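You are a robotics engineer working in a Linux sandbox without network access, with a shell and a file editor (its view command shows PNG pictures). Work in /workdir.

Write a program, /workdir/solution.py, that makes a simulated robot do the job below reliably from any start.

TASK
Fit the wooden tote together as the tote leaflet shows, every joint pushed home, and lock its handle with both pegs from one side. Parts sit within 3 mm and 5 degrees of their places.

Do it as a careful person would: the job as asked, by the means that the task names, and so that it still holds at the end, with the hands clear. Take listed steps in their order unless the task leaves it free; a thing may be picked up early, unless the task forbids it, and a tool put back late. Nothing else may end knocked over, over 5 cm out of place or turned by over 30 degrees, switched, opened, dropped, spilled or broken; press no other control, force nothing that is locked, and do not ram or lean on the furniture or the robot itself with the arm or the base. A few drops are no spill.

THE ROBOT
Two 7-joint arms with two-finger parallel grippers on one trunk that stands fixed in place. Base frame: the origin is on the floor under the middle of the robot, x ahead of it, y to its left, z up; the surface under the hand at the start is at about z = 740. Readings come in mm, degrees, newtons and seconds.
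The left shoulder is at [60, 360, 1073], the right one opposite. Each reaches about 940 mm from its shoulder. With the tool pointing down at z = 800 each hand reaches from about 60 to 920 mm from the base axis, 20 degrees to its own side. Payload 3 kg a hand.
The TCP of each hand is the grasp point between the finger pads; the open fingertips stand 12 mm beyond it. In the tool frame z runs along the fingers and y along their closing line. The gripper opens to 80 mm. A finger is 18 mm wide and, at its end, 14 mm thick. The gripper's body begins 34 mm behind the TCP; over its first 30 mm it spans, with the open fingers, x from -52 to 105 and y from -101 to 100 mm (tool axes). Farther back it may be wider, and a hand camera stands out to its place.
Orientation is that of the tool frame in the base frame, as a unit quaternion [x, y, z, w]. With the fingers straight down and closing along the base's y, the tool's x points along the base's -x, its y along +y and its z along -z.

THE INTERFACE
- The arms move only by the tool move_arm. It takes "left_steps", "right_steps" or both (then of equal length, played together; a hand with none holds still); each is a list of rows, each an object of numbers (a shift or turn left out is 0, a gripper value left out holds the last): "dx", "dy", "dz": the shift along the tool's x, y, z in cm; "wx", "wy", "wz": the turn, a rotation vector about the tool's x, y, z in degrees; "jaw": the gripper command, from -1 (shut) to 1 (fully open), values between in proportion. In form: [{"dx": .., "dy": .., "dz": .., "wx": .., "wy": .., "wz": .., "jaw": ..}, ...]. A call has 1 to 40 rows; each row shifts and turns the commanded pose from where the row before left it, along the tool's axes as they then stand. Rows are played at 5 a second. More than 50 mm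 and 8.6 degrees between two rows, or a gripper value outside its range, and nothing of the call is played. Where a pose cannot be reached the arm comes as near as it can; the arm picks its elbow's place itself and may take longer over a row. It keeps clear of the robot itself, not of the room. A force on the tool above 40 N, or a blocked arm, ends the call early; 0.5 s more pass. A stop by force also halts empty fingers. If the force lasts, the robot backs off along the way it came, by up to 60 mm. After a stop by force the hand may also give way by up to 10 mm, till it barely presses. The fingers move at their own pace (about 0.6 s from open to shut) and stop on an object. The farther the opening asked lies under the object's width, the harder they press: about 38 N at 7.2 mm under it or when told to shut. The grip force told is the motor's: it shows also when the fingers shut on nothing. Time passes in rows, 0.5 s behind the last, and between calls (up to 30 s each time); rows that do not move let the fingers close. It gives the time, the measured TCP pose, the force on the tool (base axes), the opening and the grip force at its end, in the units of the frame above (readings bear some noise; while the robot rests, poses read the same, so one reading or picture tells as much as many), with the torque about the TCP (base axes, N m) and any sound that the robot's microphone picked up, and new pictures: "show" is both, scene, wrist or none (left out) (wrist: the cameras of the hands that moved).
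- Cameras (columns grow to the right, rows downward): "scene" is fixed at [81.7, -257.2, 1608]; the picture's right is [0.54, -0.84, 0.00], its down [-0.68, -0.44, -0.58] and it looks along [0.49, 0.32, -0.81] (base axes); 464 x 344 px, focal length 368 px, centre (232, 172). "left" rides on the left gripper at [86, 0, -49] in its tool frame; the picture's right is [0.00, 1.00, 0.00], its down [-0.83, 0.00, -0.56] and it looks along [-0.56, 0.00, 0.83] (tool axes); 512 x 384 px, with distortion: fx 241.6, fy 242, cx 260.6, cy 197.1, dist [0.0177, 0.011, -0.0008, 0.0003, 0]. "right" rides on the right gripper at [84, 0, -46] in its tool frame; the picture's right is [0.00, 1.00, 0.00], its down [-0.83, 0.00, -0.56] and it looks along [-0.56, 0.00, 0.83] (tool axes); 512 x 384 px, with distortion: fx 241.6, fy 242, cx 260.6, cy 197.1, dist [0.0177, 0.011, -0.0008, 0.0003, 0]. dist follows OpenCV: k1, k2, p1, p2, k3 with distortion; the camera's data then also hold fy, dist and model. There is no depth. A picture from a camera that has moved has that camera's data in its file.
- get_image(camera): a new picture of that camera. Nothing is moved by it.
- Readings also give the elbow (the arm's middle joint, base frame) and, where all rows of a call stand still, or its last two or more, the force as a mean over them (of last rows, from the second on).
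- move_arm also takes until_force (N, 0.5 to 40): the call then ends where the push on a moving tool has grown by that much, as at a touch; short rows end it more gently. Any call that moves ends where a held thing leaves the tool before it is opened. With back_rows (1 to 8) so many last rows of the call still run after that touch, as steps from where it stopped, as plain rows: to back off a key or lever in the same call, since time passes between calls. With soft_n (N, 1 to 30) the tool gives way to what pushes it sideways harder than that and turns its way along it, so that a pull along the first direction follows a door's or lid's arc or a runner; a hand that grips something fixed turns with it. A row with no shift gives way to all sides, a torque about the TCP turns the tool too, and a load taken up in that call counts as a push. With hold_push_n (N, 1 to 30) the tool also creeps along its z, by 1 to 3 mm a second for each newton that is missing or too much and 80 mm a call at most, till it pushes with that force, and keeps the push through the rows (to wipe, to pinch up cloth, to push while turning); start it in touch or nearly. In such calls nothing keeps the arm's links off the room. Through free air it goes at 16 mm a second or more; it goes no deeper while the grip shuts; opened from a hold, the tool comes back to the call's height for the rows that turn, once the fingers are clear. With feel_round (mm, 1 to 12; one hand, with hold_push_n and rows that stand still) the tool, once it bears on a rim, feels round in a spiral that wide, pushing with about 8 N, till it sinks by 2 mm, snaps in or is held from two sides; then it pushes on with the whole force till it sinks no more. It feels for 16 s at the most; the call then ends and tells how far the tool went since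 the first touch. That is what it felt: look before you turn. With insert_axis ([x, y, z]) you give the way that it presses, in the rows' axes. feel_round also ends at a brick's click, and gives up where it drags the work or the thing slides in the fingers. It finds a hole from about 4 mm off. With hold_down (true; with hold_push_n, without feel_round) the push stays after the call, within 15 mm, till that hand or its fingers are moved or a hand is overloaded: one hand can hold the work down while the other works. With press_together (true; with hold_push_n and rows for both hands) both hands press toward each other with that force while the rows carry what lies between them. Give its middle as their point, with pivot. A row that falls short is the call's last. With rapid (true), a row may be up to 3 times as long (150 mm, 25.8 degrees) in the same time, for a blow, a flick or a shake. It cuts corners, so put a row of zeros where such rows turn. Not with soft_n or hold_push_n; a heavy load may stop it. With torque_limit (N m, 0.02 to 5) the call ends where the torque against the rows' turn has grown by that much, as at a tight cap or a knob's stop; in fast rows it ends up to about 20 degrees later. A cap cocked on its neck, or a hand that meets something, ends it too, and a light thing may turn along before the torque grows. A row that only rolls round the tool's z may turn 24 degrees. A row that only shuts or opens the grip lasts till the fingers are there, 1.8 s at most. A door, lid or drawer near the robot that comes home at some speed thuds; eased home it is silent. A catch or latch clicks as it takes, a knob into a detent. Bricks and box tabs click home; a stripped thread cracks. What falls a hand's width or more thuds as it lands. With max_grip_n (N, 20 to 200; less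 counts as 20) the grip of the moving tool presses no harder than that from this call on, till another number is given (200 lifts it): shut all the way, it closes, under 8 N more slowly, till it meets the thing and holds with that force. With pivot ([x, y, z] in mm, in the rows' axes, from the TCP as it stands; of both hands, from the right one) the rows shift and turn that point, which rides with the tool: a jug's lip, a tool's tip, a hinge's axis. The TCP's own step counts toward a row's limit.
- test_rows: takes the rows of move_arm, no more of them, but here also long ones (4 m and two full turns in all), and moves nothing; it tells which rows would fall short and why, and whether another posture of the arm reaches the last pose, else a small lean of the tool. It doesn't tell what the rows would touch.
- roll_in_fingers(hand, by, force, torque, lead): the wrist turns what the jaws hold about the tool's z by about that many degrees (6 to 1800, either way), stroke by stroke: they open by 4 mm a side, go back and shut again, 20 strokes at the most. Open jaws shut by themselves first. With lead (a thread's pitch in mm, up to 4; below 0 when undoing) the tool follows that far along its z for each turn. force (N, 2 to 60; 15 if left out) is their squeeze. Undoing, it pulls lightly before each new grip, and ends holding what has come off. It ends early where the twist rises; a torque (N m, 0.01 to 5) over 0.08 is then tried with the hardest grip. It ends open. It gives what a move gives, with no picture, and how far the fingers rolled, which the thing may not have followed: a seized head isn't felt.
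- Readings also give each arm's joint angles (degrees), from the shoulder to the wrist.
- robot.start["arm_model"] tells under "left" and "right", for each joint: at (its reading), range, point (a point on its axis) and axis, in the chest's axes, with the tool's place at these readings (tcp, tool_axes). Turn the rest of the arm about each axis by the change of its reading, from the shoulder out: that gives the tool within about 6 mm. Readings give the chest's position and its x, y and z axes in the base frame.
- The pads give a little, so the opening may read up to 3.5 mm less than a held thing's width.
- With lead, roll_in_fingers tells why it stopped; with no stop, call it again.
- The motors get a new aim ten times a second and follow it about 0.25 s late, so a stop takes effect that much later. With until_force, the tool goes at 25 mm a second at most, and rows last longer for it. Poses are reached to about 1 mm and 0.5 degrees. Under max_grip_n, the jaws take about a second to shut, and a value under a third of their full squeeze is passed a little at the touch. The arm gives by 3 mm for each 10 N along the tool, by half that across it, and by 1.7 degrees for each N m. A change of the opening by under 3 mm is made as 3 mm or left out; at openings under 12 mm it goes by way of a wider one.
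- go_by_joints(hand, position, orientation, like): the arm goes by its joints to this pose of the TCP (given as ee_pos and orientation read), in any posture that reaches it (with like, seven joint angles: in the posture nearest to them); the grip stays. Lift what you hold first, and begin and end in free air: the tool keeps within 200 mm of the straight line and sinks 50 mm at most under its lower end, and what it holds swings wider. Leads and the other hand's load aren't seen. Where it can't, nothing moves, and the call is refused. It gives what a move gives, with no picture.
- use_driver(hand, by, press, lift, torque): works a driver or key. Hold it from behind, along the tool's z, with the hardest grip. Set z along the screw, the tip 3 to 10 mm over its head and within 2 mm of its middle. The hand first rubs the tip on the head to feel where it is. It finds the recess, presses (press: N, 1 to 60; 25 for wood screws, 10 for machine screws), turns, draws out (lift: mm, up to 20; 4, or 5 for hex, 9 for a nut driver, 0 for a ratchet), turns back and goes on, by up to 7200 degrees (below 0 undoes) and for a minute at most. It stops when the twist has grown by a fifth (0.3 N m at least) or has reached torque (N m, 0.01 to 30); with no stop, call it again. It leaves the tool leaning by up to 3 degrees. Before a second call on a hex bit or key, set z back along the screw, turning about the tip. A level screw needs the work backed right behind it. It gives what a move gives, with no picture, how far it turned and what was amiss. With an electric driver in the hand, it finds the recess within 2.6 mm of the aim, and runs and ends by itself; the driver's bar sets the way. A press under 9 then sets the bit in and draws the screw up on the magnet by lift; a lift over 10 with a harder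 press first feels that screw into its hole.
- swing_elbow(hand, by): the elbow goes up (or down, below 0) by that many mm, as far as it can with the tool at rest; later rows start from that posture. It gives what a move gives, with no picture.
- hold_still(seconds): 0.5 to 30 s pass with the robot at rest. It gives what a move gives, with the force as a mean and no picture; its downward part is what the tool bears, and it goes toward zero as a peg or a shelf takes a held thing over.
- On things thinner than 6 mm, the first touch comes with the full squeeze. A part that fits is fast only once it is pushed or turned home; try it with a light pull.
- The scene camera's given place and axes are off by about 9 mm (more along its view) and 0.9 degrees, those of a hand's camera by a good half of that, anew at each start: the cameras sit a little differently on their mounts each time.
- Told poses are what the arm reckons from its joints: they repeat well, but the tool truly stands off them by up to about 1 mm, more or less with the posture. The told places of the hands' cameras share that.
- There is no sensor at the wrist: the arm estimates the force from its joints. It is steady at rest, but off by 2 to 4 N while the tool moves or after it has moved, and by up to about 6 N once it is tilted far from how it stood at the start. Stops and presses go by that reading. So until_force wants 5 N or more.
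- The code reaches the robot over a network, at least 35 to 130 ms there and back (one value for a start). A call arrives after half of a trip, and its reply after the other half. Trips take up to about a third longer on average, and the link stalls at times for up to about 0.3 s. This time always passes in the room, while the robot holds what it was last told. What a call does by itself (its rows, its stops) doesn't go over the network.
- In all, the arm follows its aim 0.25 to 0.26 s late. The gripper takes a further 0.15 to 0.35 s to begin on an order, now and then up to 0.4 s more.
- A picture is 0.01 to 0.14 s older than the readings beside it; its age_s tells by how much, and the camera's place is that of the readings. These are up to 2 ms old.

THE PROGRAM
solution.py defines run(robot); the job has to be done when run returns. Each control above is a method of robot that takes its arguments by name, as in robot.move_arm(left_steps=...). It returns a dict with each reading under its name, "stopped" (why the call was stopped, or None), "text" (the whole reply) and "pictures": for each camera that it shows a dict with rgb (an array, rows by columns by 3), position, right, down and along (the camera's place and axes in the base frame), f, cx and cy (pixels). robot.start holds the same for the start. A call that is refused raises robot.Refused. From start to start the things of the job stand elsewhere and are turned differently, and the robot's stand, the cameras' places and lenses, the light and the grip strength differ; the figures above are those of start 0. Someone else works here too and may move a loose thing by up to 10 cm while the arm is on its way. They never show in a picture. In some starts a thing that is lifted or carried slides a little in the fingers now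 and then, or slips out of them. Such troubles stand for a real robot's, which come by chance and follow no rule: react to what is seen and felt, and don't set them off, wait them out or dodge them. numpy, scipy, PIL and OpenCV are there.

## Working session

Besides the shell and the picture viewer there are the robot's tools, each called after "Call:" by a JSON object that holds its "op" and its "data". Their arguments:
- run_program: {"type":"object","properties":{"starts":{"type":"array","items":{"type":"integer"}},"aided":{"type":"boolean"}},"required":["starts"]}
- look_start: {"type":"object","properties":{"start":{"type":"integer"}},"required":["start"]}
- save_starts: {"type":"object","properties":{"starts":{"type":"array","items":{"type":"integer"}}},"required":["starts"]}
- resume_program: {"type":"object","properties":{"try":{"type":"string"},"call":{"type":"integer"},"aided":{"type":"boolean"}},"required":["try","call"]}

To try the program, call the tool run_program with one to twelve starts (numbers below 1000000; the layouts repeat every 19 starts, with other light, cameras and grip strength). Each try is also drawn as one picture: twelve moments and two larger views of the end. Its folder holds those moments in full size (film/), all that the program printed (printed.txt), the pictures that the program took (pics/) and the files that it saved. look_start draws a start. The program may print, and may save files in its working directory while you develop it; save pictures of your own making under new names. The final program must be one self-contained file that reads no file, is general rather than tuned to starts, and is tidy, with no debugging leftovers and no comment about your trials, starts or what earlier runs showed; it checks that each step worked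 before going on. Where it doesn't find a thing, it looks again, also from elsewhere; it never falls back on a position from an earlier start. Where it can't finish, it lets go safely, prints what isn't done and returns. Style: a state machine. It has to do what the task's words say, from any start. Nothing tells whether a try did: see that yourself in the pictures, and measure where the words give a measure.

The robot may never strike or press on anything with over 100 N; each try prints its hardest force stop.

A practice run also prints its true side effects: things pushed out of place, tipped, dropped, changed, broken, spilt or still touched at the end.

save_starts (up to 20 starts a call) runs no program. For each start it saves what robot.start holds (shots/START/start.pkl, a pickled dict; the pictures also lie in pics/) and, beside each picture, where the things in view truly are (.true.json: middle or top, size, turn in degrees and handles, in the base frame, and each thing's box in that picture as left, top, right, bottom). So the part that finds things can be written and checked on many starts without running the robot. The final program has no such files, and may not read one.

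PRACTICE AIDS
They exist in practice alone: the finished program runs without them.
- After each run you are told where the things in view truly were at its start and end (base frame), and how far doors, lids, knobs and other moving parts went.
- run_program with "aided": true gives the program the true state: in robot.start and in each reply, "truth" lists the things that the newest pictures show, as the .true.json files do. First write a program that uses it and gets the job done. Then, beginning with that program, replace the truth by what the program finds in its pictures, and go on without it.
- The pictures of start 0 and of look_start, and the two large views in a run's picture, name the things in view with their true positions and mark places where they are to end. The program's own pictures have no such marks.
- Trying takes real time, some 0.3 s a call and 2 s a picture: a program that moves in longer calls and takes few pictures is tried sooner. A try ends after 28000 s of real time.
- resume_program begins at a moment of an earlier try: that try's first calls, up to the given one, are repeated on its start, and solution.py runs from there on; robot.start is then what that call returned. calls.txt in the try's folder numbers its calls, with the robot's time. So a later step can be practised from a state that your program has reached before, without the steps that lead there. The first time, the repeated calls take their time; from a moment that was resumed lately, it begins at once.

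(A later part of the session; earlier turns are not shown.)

```bash
cd /workdir; wc -l src/* dev/*.py; cat src/00_head* src/10_shapes*
```

```text
   72 src/00_head.py
  134 src/10_shapes.py
  186 src/20_fit.py
   87 src/25_spot.py
  164 src/30_arm.py
  134 src/40_plan.py
  300 src/50_job.py
  104 dev/base.py
    5 dev/brief.py
   10 dev/build.py
   12 dev/e1.py
   34 dev/e2.py
   38 dev/e3.py
   15 dev/e4.py
   14 dev/e5.py
   34 dev/e6.py
    7 dev/e7.py
    1 dev/e8.py
   15 dev/e9.py
    4 dev/ed.py
   86 dev/lib.py
   51 dev/log.py
    8 dev/main.py
   15 dev/mont.py
   14 dev/t1.py
   16 dev/t2.py
   14 dev/t3.py
   25 dev/t4.py
   18 dev/t5.py
   12 dev/t6.py
    5 dev/t7.py
   16 dev/t8.py
   57 dev/v0.py
 1707 total
"""Fit the wooden tote together: ends, sides, dividers, lid, handle and two locking pegs.

Lengths are in mm.  Poses are 4 x 4 matrices.  Parts are found by fitting their drawings to the
edges in the hand cameras' pictures; grasps are planned against those drawings.
"""
import functools
import itertools

import cv2
import numpy as np
from scipy import fft, ndimage
from scipy.spatial.transform import Rotation

HANDS = ("left", "right")
TABLE = 740.0
X, Y, Z = np.eye(3)


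# ---------------------------------------------------------------- poses

def shift(x=0.0, y=0.0, z=0.0):
    pose = np.eye(4)
    pose[:3, 3] = x, y, z
    return pose


def spin(vector):
    """Rotation matrix of a rotation vector in radians."""
    return cv2.Rodrigues(np.asarray(vector, float))[0]


def turn(axis, degrees):
    pose = np.eye(4)
    pose[:3, :3] = spin(axis * np.radians(degrees))
    return pose


def twist(step):
    """Pose of a small step: three shifts and a rotation vector in radians."""
    pose = shift(*step[:3])
    pose[:3, :3] = spin(step[3:])
    return pose


def untwist(pose):
    return np.r_[pose[:3, 3], Rotation.from_matrix(pose[:3, :3]).as_rotvec()]


inv = np.linalg.inv


def apply(pose, points):
    return points @ pose[:3, :3].T + pose[:3, 3]


def unit(vectors):
    return vectors / np.maximum(np.linalg.norm(vectors, axis=-1, keepdims=True), 1e-9)


def apart(a, b):
    """Distance in mm and angle in degrees between two poses."""
    step = untwist(inv(a) @ b)
    return np.linalg.norm(step[:3]), np.degrees(np.linalg.norm(step[3:]))


def heading(pose):
    return np.degrees(np.arctan2(pose[1, 0], pose[0, 0]))


DOWN = turn(Y, 180)     # fingers down, closing along y, the camera looking along +x


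# ---------------------------------------------------------------- drawings of the things

def block(x0, x1, y0, y1, z0, z1):
    return np.array([[x0, y0, z0], [x1, y1, z1]], float)


def both(x0, x1, y0, y1, z0, z1):
    """A block and its mirror image in x."""
    return [block(x0, x1, y0, y1, z0, z1), block(-x1, -x0, y0, y1, z0, z1)]


def block_edges(blocks, pitch):
    """Points along the edges of a union of blocks, with their directions."""
    cuts = [np.unique(blocks[:, :, k]) for k in range(3)]
    cells = np.stack(np.meshgrid(*[(c[1:] + c[:-1]) / 2 for c in cuts], indexing="ij"), -1)
    inside = (cells[..., None, :] > blocks[:, 0]) & (cells[..., None, :] < blocks[:, 1])
    solid = np.pad(inside.all(-1).any(-1), 1).astype(int)
    points, ways = [], []
    for k in range(3):
        a, b = (k + 1) % 3, (k + 2) % 3
        grid = solid.transpose(a, b, k)
        corner = (grid[1:, 1:] + grid[:-1, 1:] + grid[1:, :-1] + grid[:-1, :-1]) % 2
        for i, j in zip(*np.nonzero(corner.any(-1))):
            ends = cuts[k][np.nonzero(np.diff(corner[i, j]))[0]]
            for start, stop in ends.reshape(-1, 2):
                count = max(2, round((stop - start) / pitch))
                run = np.zeros((count, 3))
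                run[:, a], run[:, b] = cuts[a][i], cuts[b][j]
                run[:, k] = start + (stop - start) * (np.arange(count) + 1) / (count + 1)
                points.append(run)
                ways.append(np.tile(np.eye(3)[k], (count, 1)))
    return points, ways


def ring(centre, axis, radius, count=20):
    """Points round a circle about one of the axes, with their directions."""
    a, b = np.eye(3)[(axis + 1) % 3], np.eye(3)[(axis + 2) % 3]
    angle = np.arange(count)[:, None] * 2 * np.pi / count
    return centre + radius * (np.cos(angle) * a + np.sin(angle) * b), np.cos(angle) * b - np.sin(angle) * a


class Shape:
    """A solid made of blocks and round rods (axis, from, to, radius), with the mouths of its holes."""

    def __init__(self, paint, blocks=(), rods=(), holes=(), pitch=4.0):
        self.paint, self.rods = paint, rods
        points, ways = block_edges(np.array(blocks), pitch) if len(blocks) else ([], [])
        rims = [(np.eye(3)[axis] * at, axis, radius) for axis, *ends, radius in rods for at in ends]
        for rim in [*holes, *rims]:
            circle, directions = ring(*rim)
            points.append(circle)
            ways.append(directions)
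        self.points, self.ways = np.vstack(points), np.vstack(ways)
        self.blocks = np.array(blocks).reshape(-1, 2, 3)
        hulls = []
        for axis, start, stop, radius in rods:
            hulls.append(np.array([[-radius] * 3, [radius] * 3], float))
            hulls[-1][:, axis] = start, stop
        self.hull = np.array([*blocks, *hulls])
        self.bounds = np.array([self.hull[:, 0].min(0), self.hull[:, 1].max(0)])
        self.radius = np.linalg.norm(np.abs(self.bounds).max(0))

    def edges(self, eye):
        """Edge points and directions, with the outlines of the rods as seen from eye."""
        points, ways = [self.points], [self.ways]
        for axis, start, stop, radius in self.rods:
            along = np.eye(3)[axis]
            out = eye - along * eye[axis]
            near = min(radius / max(np.linalg.norm(out), 1e-6), 1.0)
            line = along * np.arange(start + 2, stop - 1, 2.0)[:, None]
            for side in (-1, 1):
                points.append(line + radius * (near * unit(out) + side * np.sqrt(1 - near ** 2) * np.cross(along, unit(out))))
                ways.append(np.tile(along, (len(line), 1)))
        return np.vstack(points), np.vstack(ways)

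    def hides(self, eye, points, slack=0.35):
        """Which of the points lie behind or inside this solid, seen from eye."""
        rays = points - eye
        rays[np.abs(rays) < 1e-6] = 1e-6
        hidden = crosses(self.bounds[None] + np.array([[slack], [-slack]]), eye, rays)
        which = np.nonzero(hidden)[0]
        rays = rays[which]
        hit = np.zeros(len(rays), bool)
        if len(self.blocks):
            hit |= crosses(self.blocks + np.array([[slack], [-slack]]), eye, rays)
        for axis, start, stop, radius in self.rods:
            rest = [k for k in range(3) if k != axis]
            span = np.sort((np.array([start + slack, stop - slack]) - eye[axis]) / rays[:, [axis]], 1).clip(0, 1)
            nearest = (-(rays[:, rest] @ eye[rest]) / (rays[:, rest] ** 2).sum(1)).clip(span[:, 0], span[:, 1])
            close = np.linalg.norm(eye[rest] + nearest[:, None] * rays[:, rest], axis=1) < radius - slack
            hit |= close & (span[:, 1] > span[:, 0])
        hidden[which] = hit
        return hidden

    def distance(self, points):
        """Distance of each point from the solid; below zero inside it."""
        out = np.maximum(self.hull[:, 0] - points[:, None], points[:, None] - self.hull[:, 1])
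        return (np.linalg.norm(out.clip(0), axis=2) + out.max(2).clip(None, 0)).min(1)


def crosses(blocks, eye, rays):
    """Which of the stretches from eye to eye + ray pass through one of the blocks."""
    a, b = (blocks[:, 0] - eye) / rays[:, None], (blocks[:, 1] - eye) / rays[:, None]
    return (np.minimum(a, b).max(2).clip(0) < np.maximum(a, b).min(2).clip(None, 1)).any(1)


def rack(length, width, slots):
    """A board stand: two slotted rails along y, joined at their ends."""
    cuts = [-length, *[at + side * gap for at, gap in slots for side in (-1, 1)], length]
    teeth = [b for y0, y1 in zip(cuts[::2], cuts[1::2]) for b in both(width - 12, width, y0, y1, 0, 36)]
    ties = [block(-width, width, -length, 12 - length, 0, 20), block(-width, width, length - 12, length, 0, 20)]
    return Shape("blue", teeth + ties + both(width - 12, width, -length, length, 0, 20))


SHAPES = {
    "floor": Shape("pine", [block(-90.6, 90.6, -70, 70, -18, 0), *both(109.4, 130, -70, 70, -18, 0),
                    block(-130, 130, 25.4, 70, -18, 0), block(-130, 130, -70, -25.4, -18, 0)]),
    "end": Shape("pine", [block(-25, 25, -9, 9, -17, 28), block(-70, 70, -9, 9, 0, 28), block(-43.6, 43.6, -9, 9, 0, 56),
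                  block(-30, 30, -9, 9, 0, 105), *both(56.4, 70, -9, 9, 0, 56), *both(9.4, 30, -9, 9, 0, 135)],
                 holes=[(np.array([x, 0, 120]), 0, 4.6) for x in (-30, -9.4, 9.4, 30)]),
    "side": Shape("red", [block(-90.6, 90.6, -6, 6, 0, 28), block(-31.6, 31.6, -6, 6, 0, 56), *both(44.4, 90.6, -6, 6, 0, 56),
                   *both(44.4, 130, -6, 6, 28, 56), *both(109.4, 130, -6, 6, 0, 56)]),
    "divider": Shape("brown", [block(-70, 70, -6, 6, 28, 56), block(-43.6, 43.6, -6, 6, 0, 56), *both(56.4, 70, -6, 6, 0, 56)]),
    "lid": Shape("pine", [block(-44, 44, -56, 56, 0, 7), block(-31, 31, -43, 43, -6, 7)], rods=[(2, 7, 15, 7), (2, 15, 27, 10)]),
    "handle": Shape("orange", [block(-90, 90, -12.2, 12.2, -15, 15), block(-130, 130, -9, 9, -15, 15)],
                    holes=[(np.array([x, y, 0]), 1, 4.6) for x in (-100, 100) for y in (-9, 9)]),
    "peg": Shape("brown", rods=[(0, -16, 0, 9), (0, 0, 63, 4)]),
    "long stand": rack(101, 40, [(-77, 6.5), (-27, 6.5), (25, 9.5), (77, 9.5)]),
    "short stand": rack(50, 72, [(-26, 6.5), (26, 6.5)]),
    "peg rest": Shape("blue", [block(-25, 25, -40, 40, 0, 16), block(-25, 25, -20.5, 20.5, 0, 21),
                       block(-25, 25, 29.5, 40, 0, 21), block(-25, 25, -40, -29.5, 0, 21)]),
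}
```

```bash
cd /workdir; cat src/20_fit* src/25_spot*
```

```text
# ---------------------------------------------------------------- pictures and fitting

def finger_blocks(gap):
    """The two fingers in the tool frame."""
    parts = [(-9, 9, 0, 14, -8, 12), (-10, 10, 6, 22, -20, -4), (-11, 11, 0, 27, -36, -20)]
    return [block(x0, x1, *sorted((side * (gap / 2 + y0), side * (gap / 2 + y1))), z0, z1)
            for side in (-1, 1) for x0, x1, y0, y1, z0, z1 in parts]


PAINTS = {      # log red/green, log blue/green and log green, each less that of the table
    "table": [(0, 0, 0), (0.05, -0.1, -0.6)],
    "blue": [(-0.18, 0.32, -0.4), (-0.08, 0.18, -1.0)],
    "red": [(0.75, -0.07, -0.8)],
    "orange": [(0.37, -0.27, -0.1), (0.42, -0.3, -0.5)],
    "pine": [(0.19, -0.12, 0.2), (0.22, -0.2, -0.15)],
    "brown": [(0.33, -0.08, -0.7), (0.3, -0.12, -1.2)],
    "white": [(0.07, 0.1, 0.3)],
}


class View:
    """A picture of a hand camera, with the tool's pose and opening at that moment."""

    def __init__(self, arm, picture, tool, gap):
        self.arm, self.tool, self.rgb = arm, tool, picture["rgb"]
        self.focal = np.array([picture["f"], picture.get("fy", picture["f"])])
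        self.centre = np.array([picture["cx"], picture["cy"]]) - 0.5
        self.lens = np.array(picture.get("dist", np.zeros(5)), float)
        self.size = np.array(self.rgb.shape[1::-1])
        self.fingers = np.array(finger_blocks(gap)) + np.array([[-1.5], [1.5]])

    def tones(self):
        return cv2.GaussianBlur(16 * np.sqrt(self.rgb.astype(np.float32) + 4), (0, 0), 0.6)

    def paints(self):
        """For each pixel, the number of the nearest of PAINTS."""
        tint = np.log(cv2.blur(self.rgb, (2, 2)).astype(np.float32) + 4)
        tint = np.dstack([tint[..., 0] - tint[..., 1], tint[..., 2] - tint[..., 1], tint[..., 1]])
        table = tint[(np.abs(tint[..., 0] + 0.14) < 0.16) & (tint[..., 1] < -0.02) & (tint[..., 2] > 4.2)]
        tint -= np.median(table, 0) if len(table) > 5000 else (-0.06, -0.12, 5.0)
        weights = np.float32([1, 1, 0.04])
        return np.argmin([np.min([(tint - np.float32(shade)) ** 2 @ weights for shade in shades], 0) for shades in PAINTS.values()], 0).astype(np.int8)

    @property
    def camera(self):
        return self.tool @ self.arm.mount

    def pixels(self, local):
        """Pixels of points in the camera's frame."""
        depth = np.maximum(local[:, 2], 1e-3)
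        x, y = (local[:, 0] / depth).clip(-2, 2), (local[:, 1] / depth).clip(-2, 2)
        k1, k2, p1, p2, k3 = self.lens
        r2 = x * x + y * y
        gain = 1 + r2 * (k1 + r2 * (k2 + r2 * k3))
        bent = np.stack([x * gain + 2 * p1 * x * y + p2 * (r2 + 2 * x * x), y * gain + p1 * (r2 + 2 * y * y) + 2 * p2 * x * y], 1)
        return bent * self.focal + self.centre

    def project(self, points):
        """Pixels of points in the base frame, and which of them the picture holds clear of the fingers."""
        local = apply(inv(self.camera), points)
        pixels = self.pixels(local)
        shown = (local[:, 2] > 15) & (pixels > 3).all(1) & (pixels < self.size - 4).all(1)
        low = np.nonzero(shown & (pixels[:, 1] > 0.65 * self.size[1]))[0]
        eye = self.arm.mount[:3, 3]
        shown[low] = ~crosses(self.fingers, eye, apply(inv(self.tool), points[low]) - eye + 1e-6)
        return pixels, shown


class Thing:
    """Something in the room.  Its pose is given in the base frame, or in the tool frame while an arm holds it."""

    def __init__(self, kind, pose, holder=None):
        self.kind, self.shape, self.pose, self.holder = kind, SHAPES[kind], pose, holder

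    def place(self, view):
        if self.holder is None:
            return self.pose
        return (view.tool if view.arm is self.holder else self.holder.pose) @ self.pose


def visible_edges(view, thing, others):
    """Edge points of a thing that the view shows, and their directions, in the thing's frame."""
    pose, eye = thing.place(view), view.camera[:3, 3]
    points, ways = thing.shape.edges(apply(inv(pose), eye))
    world = apply(pose, points)
    shown = view.project(world)[1] & (world[:, 2] > TABLE - 4)
    for other in others:
        back, which = inv(other.place(view)), np.nonzero(shown)[0]
        slack = 0.35 if other is thing else -3 if other.holder and not thing.holder else 0.9
        shown[which] = ~other.shape.hides(apply(back, eye), apply(back, world[which]), slack)
    return points[shown], ways[shown]


def find_edges(tones, pixels, normals, reach):
    """Offset along each normal to the likeliest edge within reach pixels, and that edge's contrast."""
    steps = np.arange(-reach - 1, reach + 1.01, 0.5)
    across = normals[:, ::-1] * (-1, 1)
    profile = 0
    for aside in (-1.5, 0, 1.5):
        at = (pixels[:, None] + steps[:, None] * normals[:, None] + aside * across[:, None]).astype(np.float32)
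        profile = profile + cv2.remap(tones, at[..., 0], at[..., 1], cv2.INTER_LINEAR, borderMode=cv2.BORDER_REPLICATE) / 3
    slope = np.linalg.norm(profile[:, 2:] - profile[:, :-2], axis=2)
    peaks = (slope[:, 1:-1] >= slope[:, 2:]) & (slope[:, 1:-1] > slope[:, :-2])
    merit = np.sqrt(slope[:, 1:-1]) * peaks * np.exp(-(steps[2:-2] / reach) ** 2)
    best, rows = merit.argmax(1) + 1, np.arange(len(pixels))
    before, peak, after = slope[rows, best - 1], slope[rows, best], slope[rows, best + 1]
    fine = (0.5 * (before - after) / np.minimum(before - 2 * peak + after, -1e-6)).clip(-1, 1)
    return steps[best + 1] + 0.5 * fine, peak * (merit.max(1) > 0)


class Body:
    """Things that move as one in a fit.  play is how far they may stray in their frame (mm, then degrees)."""

    def __init__(self, things, play, frame=None):
        self.things = things
        self.frame = things[0].pose if frame is None else frame
        self.first = self.frame
        self.seats = [inv(self.frame) @ thing.pose for thing in things]
        self.play = np.r_[play[:3], np.radians(play[3:])]
        self.match = self.count = 0
        self.doubt = self.play

    def move(self, step):
        self.frame = self.frame @ twist(step)
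        for thing, seat in zip(self.things, self.seats):
            thing.pose = self.frame @ seat


COARSE = (12, 9, 7, 5, 4, 3, 2.5, 2, 2)
FINE = (5, 4, 3, 2.5, 2, 2)
MOUNT_PLAY = np.r_[6, 6, 12, np.radians([1, 1, 1])]


def fit(views, bodies, others=(), reaches=FINE, arms=()):
    """Move the bodies, and the cameras of the given arms on their mounts, till drawn and seen edges agree.

    Each body gets match (the share of its edge points that found their edge), count and doubt.
    """
    solids = list({id(t): t for t in [*others, *[t for body in bodies for t in body.things]]}.values())
    tones = [view.tones() for view in views]
    size = 6 * (len(bodies) + len(arms))
    shown = {}
    for round_, reach in enumerate(reaches):
        normal, pull = np.zeros((size, size)), np.zeros(size)
        for b, body in enumerate(bodies):
            found = total = 0
            for (v, view), (t, thing) in itertools.product(enumerate(views), enumerate(body.things)):
                if round_ % 3 == 0:
                    shown[b, v, t] = visible_edges(view, thing, solids)
                points, ways = shown[b, v, t]
                if not len(points):
                    continue
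                seen = inv(view.camera) @ thing.place(view)
                local = apply(seen, points)
                pixels = view.pixels(local)
                along = view.pixels(apply(seen, points + ways)) - pixels
                normals = unit(along)[:, ::-1] * (-1, 1)
                offset, contrast = find_edges(tones[v], pixels, normals, reach)
                long = np.linalg.norm(along, axis=1) * local[:, 2] > 0.25 * view.focal[0]
                weight = long * ((contrast - 2.5) / 6).clip(0, 1) / (1 + (offset / (0.22 * reach)) ** 2)
                found += (long * ((contrast - 2) / 2).clip(0, 1) * (np.abs(offset) < 1)).sum()
                total += long.sum()
                slope = normals * view.focal / local[:, 2:]
                slope = np.c_[slope, -(slope * local[:, :2]).sum(1) / local[:, 2]]
                own = slope @ (seen @ inv(body.seats[t]))[:3, :3]
                jacobian = np.zeros((len(points), size))
                jacobian[:, 6 * b:6 * b + 6] = np.c_[own, np.cross(apply(body.seats[t], points), own)]
                if view.arm in arms:
                    k = 6 * (len(bodies) + arms.index(view.arm))
                    jacobian[:, k:k + 6] = -np.c_[slope, np.cross(local, slope)]
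                normal += jacobian.T @ (jacobian * weight[:, None])
                pull += jacobian.T @ (weight * offset)
            body.match, body.count = found / max(total, 1), total
        strays = [(untwist(inv(body.first) @ body.frame), body.play) for body in bodies]
        strays += [(untwist(inv(arm.told_mount) @ arm.mount), MOUNT_PLAY) for arm in arms]
        stray, play = np.hstack([s for s, _ in strays]), np.hstack([p for _, p in strays]) + 1e-6
        spread = np.linalg.inv(normal + np.diag(play ** -2))
        step = (spread @ (pull - stray / play ** 2)).reshape(-1, 6)
        for body, move, doubt in zip(bodies, step, np.sqrt(np.diag(spread)).reshape(-1, 6)):
            body.move(move)
            body.doubt = doubt
        for arm, move in zip(arms, step[len(bodies):]):
            arm.mount = arm.mount @ twist(move)


# ---------------------------------------------------------------- searching the pictures

CELL = 4.0
WORKTOP = (280, 1000, -460, 860)        # the searched area: x from, to, y from, to


class Plan:
    """What some views show on level grids over an area of the table."""

    def __init__(self, views, area=WORKTOP):
        self.views, self.levels = views, {}
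        self.xs, self.ys = np.arange(area[0], area[1], CELL), np.arange(area[2], area[3], CELL)

    def shares(self, paint, height):
        """For each cell at that height: the weight of the views that show the paint there, and of all that show the cell."""
        if height not in self.levels:
            cells = np.stack(np.meshgrid(self.xs, self.ys, height, indexing="ij"), -1).reshape(-1, 3)
            shares = np.zeros((len(PAINTS), len(cells)), np.float32)
            for view in self.views:
                pixels, shown = view.project(cells)
                columns, rows = np.rint(pixels[shown]).astype(int).T
                shares[view.paints[rows, columns], shown] += unit(view.camera[:3, 3] - cells[shown])[:, 2] ** 4
            self.levels[height] = shares.reshape(-1, len(self.xs), len(self.ys))
        return self.levels[height][list(PAINTS).index(paint)], self.levels[height].sum(0)

    def spot(self, things, count=3):
        """Likely places of things that stand together: (score, shift and turn on the table), best first.

        The things are given as they would rest about the origin.  A place scores where the views show
        the paint of each top face on that face, and at least one view shows another paint beside it.
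        """
        boxes = [(np.sort(apply(thing.pose, box), 0), thing.shape.paint if k < len(thing.shape.blocks) else "brown")
                 for thing in things for k, box in enumerate(thing.shape.hull)]
        half = int(max(np.linalg.norm(np.abs(box[:, :2]).max(0)) for box, _ in boxes) / CELL) + 5
        steps = CELL * np.arange(-half, half + 1)
        cells = np.stack(np.meshgrid(steps, steps, indexing="ij"), -1)
        terms, covered, weight = [], np.zeros(cells.shape[:2], bool), 0
        for top, paint in sorted({(round(box[1, 2]), paint) for box, paint in boxes}, reverse=True):
            away = np.min([np.maximum(box[0, :2] - cells, cells - box[1, :2]).max(2) for box, own in boxes
                           if own == paint and round(box[1, 2]) >= top], 0)
            inside, outside = (away <= 0) & ~covered, (away > 4) & (away < 16) & ~covered
            covered |= inside
            if inside.sum() > 15:
                painted, seen = self.shares(paint, top - 2)
                worth = np.float32(inside.sum() ** 0.25)
                terms.append((painted / (seen + 0.03), inside * worth / np.float32(inside.sum())))
                terms.append((-((painted + 0.02) / (seen + 0.04)) ** 3, outside * worth / np.float32(outside.sum())))
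                weight += worth
        size = [cv2.getOptimalDFTSize(len(axis) + half) for axis in (self.xs, self.ys)]
        spectra = [fft.rfft2(evidence, size) for evidence, _ in terms]
        best, best_turn = np.full((len(self.xs), len(self.ys)), -1.0), 0
        for degrees in range(0, 360, 6):
            warp = cv2.getRotationMatrix2D((half, half), degrees + 180, 1)
            total = sum(spectrum * fft.rfft2(cv2.warpAffine(pattern, warp, pattern.shape), size) for spectrum, (_, pattern) in zip(spectra, terms))
            score = fft.irfft2(total, size)[half:half + len(self.xs), half:half + len(self.ys)] / weight
            best_turn, best = np.where(score > best, degrees, best_turn), np.maximum(score, best)
        places = []
        for _ in range(count):
            i, j = np.unravel_index(best.argmax(), best.shape)
            places.append((best[i, j], shift(self.xs[i], self.ys[j]) @ turn(Z, best_turn[i, j])))
            best[max(i - 5, 0):i + 6, max(j - 5, 0):j + 6] = -1
        return places

    def wall(self):
        """How far to the left the table top is seen to reach."""
        table = self.shares("table", TABLE)[0] > 0
        return self.ys[np.nonzero(table.sum(0) > 20)[0].max(initial=0)]

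    def leaflet(self):
        """How far ahead the foot of the leaflets stands."""
        painted, seen = self.shares("white", TABLE)
        white = ndimage.binary_opening(painted > 0.7 * seen, np.ones((3, 8))) & (self.xs[:, None] > 650)
        return self.xs[np.nonzero(white.sum(1) > 25)[0].min(initial=len(self.xs) - 1)] - CELL


def kit():
    """The things as they are laid out, in groups that stand together about the origin."""
    board = TABLE + 20
    return {
        "floor": [Thing("floor", shift(z=TABLE + 18))],
        "long stand": [Thing("long stand", shift(z=TABLE)), *[Thing("divider", shift(0, y, board)) for y in (-77, -27)],
                       *[Thing("end", shift(0, y, board)) for y in (25, 77)]],
        "short stand": [Thing("short stand", shift(z=TABLE)), *[Thing("side", shift(0, y, board)) for y in (-26, 26)]],
        "peg rest": [Thing("peg rest", shift(z=TABLE)), *[Thing("peg", shift(-27, y, board)) for y in (-24.5, 24.5)]],
        "lid": [Thing("lid", shift(z=TABLE + 6))],
        "handle": [Thing("handle", shift(z=TABLE + 15))],
    }
```

```bash
cd /workdir; cat src/30_arm* src/40_plan*
```

```text
# ---------------------------------------------------------------- the arms

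class Trouble(Exception):
    """A step did not go as planned."""


class Chain:
    """Kinematics of one arm."""

    def __init__(self, start, hand):
        model, axes, chest = start["arm_model"][hand], np.array(start["chest axes"]).T, np.array(start["chest position"])
        self.zero, self.limits = np.array(model["at"]), np.array(model["range"])
        self.points, self.axes = np.array(model["point"]) @ axes.T + chest, unit(np.array(model["axis"]) @ axes.T)
        self.tool = shift(*(axes @ model["tcp"] + chest))
        self.tool[:3, :3] = Rotation.from_matrix(axes @ np.array(model["tool_axes"]).T).as_matrix()

    def forward(self, joints):
        """The tool's pose, and a point and the axis of each joint."""
        frame, points, axes = np.eye(4), np.empty((7, 3)), np.empty((7, 3))
        for k, angle in enumerate(np.radians(joints - self.zero)):
            points[k], axes[k] = apply(frame, self.points[k]), frame[:3, :3] @ self.axes[k]
            link = np.eye(4)
            link[:3, :3] = spin(self.axes[k] * angle)
            link[:3, 3] = self.points[k] - link[:3, :3] @ self.points[k]
            frame = frame @ link
        return frame @ self.tool, points, axes

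    def solve(self, pose, joints, swivel):
        """Joint angles near the given ones that reach the pose with the third joint at swivel, or None."""
        for _ in range(30):
            tool, points, axes = self.forward(joints)
            miss = np.r_[pose[:3, 3] - tool[:3, 3], 300 * cv2.Rodrigues(pose[:3, :3] @ tool[:3, :3].T)[0].ravel(),
                         100 * np.radians(swivel - joints[2])]
            if np.linalg.norm(miss) < 0.5:
                return joints
            jacobian = np.vstack([np.cross(axes, tool[:3, 3] - points).T, 300 * axes.T, 100 * np.eye(7)[2]])
            step = np.degrees(np.linalg.solve(jacobian.T @ jacobian + 100 * np.eye(7), jacobian.T @ miss))
            moved = (joints + step * min(1, 30 / np.abs(step).max())).clip(self.limits[:, 0] + 2, self.limits[:, 1] - 2)
            if np.abs(moved - joints).max() < 0.02:
                break
            joints = moved
        return None

    def postures(self, pose, swivel):
        """Elbow-up postures that reach the pose."""
        way = pose[:3, 3] - 210 * pose[:3, 2] - self.points[0]
        bearing = np.degrees(np.arctan2(way[1], way[0]))
        roll = heading(pose @ inv(DOWN)) - bearing
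        for last in (roll - 360, roll, roll + 360):
            last *= self.axes[6, 2]
            if self.limits[6, 0] - 45 < last < self.limits[6, 1] + 45:
                guess = np.array([(bearing * self.axes[0, 2]) - 0.7 * swivel, 15, swivel, 110, 0, 55, last])
                joints = self.solve(pose, guess.clip(*self.limits.T), swivel)
                if joints is not None:
                    yield joints

    def strain(self, joints):
        """How awkward a posture is: near the joints' limits, stretched out or with the elbow swung aside."""
        room = np.minimum(joints - self.limits[:, 0], self.limits[:, 1] - joints)
        return (((20 - room).clip(0) / 8) ** 2).sum() + (max(0, 62 - joints[3]) / 10) ** 2 + (joints[2] / 40) ** 2 + (joints[4] / 90) ** 2


def camera_pose(picture):
    pose = shift(*picture["position"])
    pose[:3, :3] = Rotation.from_matrix(np.array([picture[k] for k in ("right", "down", "along")]).T).as_matrix()
    return pose


class Arm:
    """One arm with its hand and camera.  pose is where the tool is, aim where it is told to be."""

    def __init__(self, robot, hand):
        self.robot, self.hand = robot, hand
        self.side = 1 if hand == "left" else -1
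        self.chain = Chain(robot.start, hand)
        self.read(robot.start)
        self.aim = self.pose
        self.mount = self.told_mount = inv(self.pose) @ camera_pose(robot.start["pictures"][hand])
        self.load = None

    def read(self, reply):
        self.pose = shift(*reply[self.hand + "_ee_pos"])
        self.pose[:3, :3] = Rotation.from_quat(reply[self.hand + "_orientation"]).as_matrix()
        self.joints = np.array(reply[self.hand + "_joint angles"], float)
        self.gap = reply[self.hand + "_finger_gap"]
        self.force = np.array(reply[self.hand + "_force"], float)
        self.stopped = reply["stopped"]
        if self.stopped:
            self.aim = self.pose

    def view(self, reply):
        """The reply's picture.  The camera's axes are told more finely than the tool's, so they refine the pose."""
        picture = reply["pictures"][self.hand]
        self.pose = self.pose.copy()
        self.pose[:3, :3] = camera_pose(picture)[:3, :3] @ self.told_mount[:3, :3].T
        return View(self, picture, self.pose, self.gap)

    def play(self, rows, **options):
        reply = self.robot.move_arm(**{self.hand + "_steps": rows}, **options)
        self.read(reply)
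        return reply

    def look(self):
        return self.view(self.play([{}, {}], show="wrist"))

    def rows(self, target, step):
        """Rows along the straight line from the aim to the target."""
        way, angle = target[:3, 3] - self.aim[:3, 3], np.degrees(untwist(inv(self.aim) @ target)[3:])
        count = max(1, int(np.ceil(max(np.linalg.norm(way) / step, np.linalg.norm(angle) / min(6, step)))))
        rows, axes = [], self.aim[:3, :3]
        for _ in range(count):
            values = np.r_[axes.T @ way / 10, angle] / count
            rows.append(dict(zip(("dx", "dy", "dz", "wx", "wy", "wz"), map(float, values))))
            axes = axes @ spin(np.radians(angle) / count)
        return rows

    def path(self, targets, step=25.0, rest=0, **options):
        """Move in straight lines through the targets, step mm a row.  True if nothing stopped it."""
        rows = []
        for target in targets:
            rows += self.rows(target, step)
            self.aim = target
        rows += [{}] * rest
        for first in range(0, len(rows), 40):
            self.play(rows[first:first + 40], **options)
            if self.stopped:
                return False
        return True

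    def line(self, target, step=25.0, **options):
        return self.path([target], step, **options)

    def rest(self):
        """Stand still for a moment and give the force on the tool."""
        stopped = self.stopped
        self.play([{}, {}])
        self.stopped = stopped
        return self.force

    def settle(self, target):
        """Move to a near target with a last row that is large enough to be followed closely."""
        return self.path([shift(z=2) @ target @ turn(Z, 1.3)], 10) and self.line(target)

    def swing(self, target, joints):
        """Move by the joints into the given posture.  True if the arm got there."""
        try:
            self.read(self.robot.go_by_joints(hand=self.hand, position=target[:3, 3].tolist(), like=joints.tolist(),
                                              orientation=Rotation.from_matrix(target[:3, :3]).as_quat().tolist()))
        except self.robot.Refused as why:
            log("    REFUSED", why, self.joints, joints, show(self.pose), show(target))
            return False
        self.aim = self.pose
        return not self.stopped

    def jaws(self, gap, **options):
        self.play([{"jaw": float(np.clip(gap / 40 - 1, -1, 1))}, {}, {}, {}], **options)


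def gaze(arm, target, distance, bearing, slope):
    """Tool pose whose camera looks at the target along that bearing, slope degrees below the horizon."""
    camera = shift(*target) @ turn(Z, bearing) @ turn(Y, slope + 90) @ turn(Z, 90) @ shift(z=-distance)
    return camera @ inv(arm.mount)


# ---------------------------------------------------------------- planning

HAND_BODY = [block(-20, 20, -103, 103, -60, -34), block(-27, 27, -103, 103, -80, -60), block(-33, 33, -103, 103, -106, -80),
             block(-52, -20, -18, 18, -82, -41), block(74, 113, -14, 14, -86, -48), block(27, 86, -14, 14, -100, -70),
             block(-47, 47, -47, 47, -240, -106), block(-90, 90, -47, 47, -150, -112), block(-47, 47, -90, 90, -150, -112)]
LEAFLET_LEAN = np.radians(27)
AMPLE = 14.0        # a clearance beyond which more is no better


@functools.cache
def hand_shape(gap):
    return Shape(None, HAND_BODY + finger_blocks(gap), pitch=8.0)


def clearance(shape, pose, things):
    """Least distance of a solid at that pose from the things, up to AMPLE."""
    least = AMPLE
    for thing in things:
        seen = inv(thing.pose) @ pose
        if np.linalg.norm(seen[:3, 3]) > shape.radius + thing.shape.radius + AMPLE:
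            continue
        for solid, points in ((thing.shape, apply(seen, shape.points)), (shape, apply(inv(seen), thing.shape.points))):
            near = ((points > solid.bounds[0] - least) & (points < solid.bounds[1] + least)).all(1)
            least = solid.distance(points[near]).min(initial=least)
    return least


class Room:
    """What the arms have to keep clear of."""

    def __init__(self, wall, leaflet):
        self.wall, self.leaflet, self.things = wall, leaflet, []

    def free(self, points):
        """Least distance of the points from the wall and the leaflets."""
        x, y, z = points.T
        ahead = (self.leaflet - x) * np.cos(LEAFLET_LEAN) + (z - TABLE).clip(None, 360) * np.sin(LEAFLET_LEAN)
        return min(ahead.min(), self.wall - 8 - y.max())

    def hand_room(self, tool, gap, spare=()):
        """Clearance of the hand at that pose; the spare things are not counted."""
        shape = hand_shape(round(gap))
        points = apply(tool, shape.points)
        things = [thing for thing in self.things if thing.holder is None and thing not in spare]
        return min(self.free(points), points[:, 2].min() - TABLE + 4, clearance(shape, tool, things))

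    def arm_room(self, arm, joints):
        return self.free(arm.chain.forward(joints)[1][3:]) - 75

    def posture(self, arm, poses):
        """The easiest posture in which the arm passes through these poses: (strain, joints at the last pose)."""
        best = np.inf, None
        for swivel in (0, -30, 30):
            for joints in arm.chain.postures(poses[0], swivel):
                strain = 0
                for pose in poses:
                    joints = arm.chain.solve(pose, joints, swivel)
                    if joints is None or (room := self.arm_room(arm, joints)) < 0:
                        break
                    strain = max(strain, arm.chain.strain(joints) + (max(0, 40 - room) / 20) ** 2)
                else:
                    if strain < best[0]:
                        best = strain, joints
            if best[0] < 0.6:
                break
        return best


class Grip:
    """A way to hold a part: the tool's pose in the part's frame, and how the open hand stands off that as it closes.

    short is how far above its seat the part has to be let go for the hand to stay clear.
    """

    def __init__(self, point, yaw, tilt, width, opening, cost=0.0, aside=0, lean=0, short=0):
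        self.tool = shift(*point) @ turn(Z, yaw) @ DOWN @ turn(Y, tilt)
        self.onset = self.tool @ shift(y=aside) @ turn(X, lean)
        self.width, self.opening, self.short = width, opening + 2 * abs(aside), short
        self.cost = cost + (tilt / 35) ** 2 + abs(aside) / 12 + abs(lean) / 7
        self.name = point, yaw, tilt, aside, lean


TILTS = (-30, -15, 0, 15, 30)
GRIPS = {
    "end": [Grip((0, 0, 113), yaw, tilt, 60, 80) for yaw in (-90, 90) for tilt in TILTS],
    "side": [Grip((x, 0, 42), yaw, tilt, 12, 28, (x / 45) ** 2) for x in (-66, -16, 0, 16, 66) for yaw in (0, 180) for tilt in TILTS],
    "divider": [Grip((x * side, 0, 49), 90 - 90 * side, tilt, 12, 26, cost, short=short)
                for side in (-1, 1) for x, tilt, short, cost in ((26, 45, 10, 0), (45, 25, 19, 3), (62, 5, 21, 6))],
    "lid": [Grip((0, 0, 22), yaw, tilt, 20, 44) for yaw in range(0, 360, 15) for tilt in TILTS],
    "handle": [Grip((x, 0, 7), yaw, tilt, 26, 42, (x / 45) ** 2, side * aside, side * lean) for x in (-70, -35, 0, 35, 70)
               for yaw in (0, 180) for tilt in (-20, 0, 20) for side in (-1, 1) for aside, lean in ((0, 0), (10, 0), (18, 0), (6, 10), (14, 10))
               if side == 1 or aside],
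    "peg": [Grip((-13, 0, 0), yaw, tilt, 18, 28, (180 - yaw) / 30) for yaw in (0, 180) for tilt in TILTS],
}

ORDER = ("end", "side", "divider", "lid", "handle", "peg")
SEATS = {       # in the floor's frame
    "end": [shift(x) @ turn(Z, 90) for x in (-100, 100)],
    "side": [shift(0, y) for y in (-50, 50)],
    "divider": [shift(x) @ turn(Z, 90) for x in (-38, 38)],
    "lid": [shift(z=56)],
    "handle": [shift(z=120)],
    "peg": [shift(x, -30 * side, 120) @ turn(Z, 90 * side) for side in (-1, 1) for x in (-100, 100)],
}
TRAVEL = {"end": 17, "side": 56, "divider": 56, "lid": 6, "handle": 30, "peg": 63}      # from first touch to home
LEADS = {"end": (0, 0, -17), "side": (0, 0, 14), "divider": (0, 0, 14), "lid": (0, 0, -6), "handle": (0, 0, -15), "peg": (60, 0, 0)}


def short_of(kind, seat, distance):
    """A part's pose that far short of its seat."""
    return seat @ (shift(x=-distance) if kind == "peg" else shift(z=distance))


def cramp(room):
    return np.inf if room < 2.5 else 3 * ((AMPLE - room) / (AMPLE - 2.5)) ** 3


def plan_move(room, arms, part, seat):
    """The cheapest way to bring the part to the seat: (cost, arm, grip, the seat as the part will stand), or None."""
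    kind, best = part.kind, (np.inf,)
    seats = [seat @ turn(Z, flip) for flip in ((0,) if kind == "peg" else (0, 180))]
    for grip in sorted(GRIPS[kind], key=lambda grip: grip.cost):
        if grip.cost > best[0]:
            break
        pick = grip.cost + cramp(room.hand_room(part.pose @ grip.onset, grip.opening, [part]))
        puts = [(pick + cramp(room.hand_room(shift(z=grip.short) @ seat @ grip.tool, grip.width + 8, [part])), seat)
                for seat in seats if pick < best[0]]
        for arm in arms if any(cost < best[0] for cost, _ in puts) else ():
            reach = room.posture(arm, [shift(z=up) @ part.pose @ grip.onset for up in (0, 90)])[0]
            for cost, seat in puts:
                if cost + reach < best[0]:
                    way = [pose @ grip.tool for pose in (seat, shift(z=40) @ short_of(kind, seat, TRAVEL[kind]))]
                    best = min(best, (cost + reach + room.posture(arm, way)[0], arm, grip, seat), key=lambda move: move[0])
    return best if len(best) > 1 else None
```

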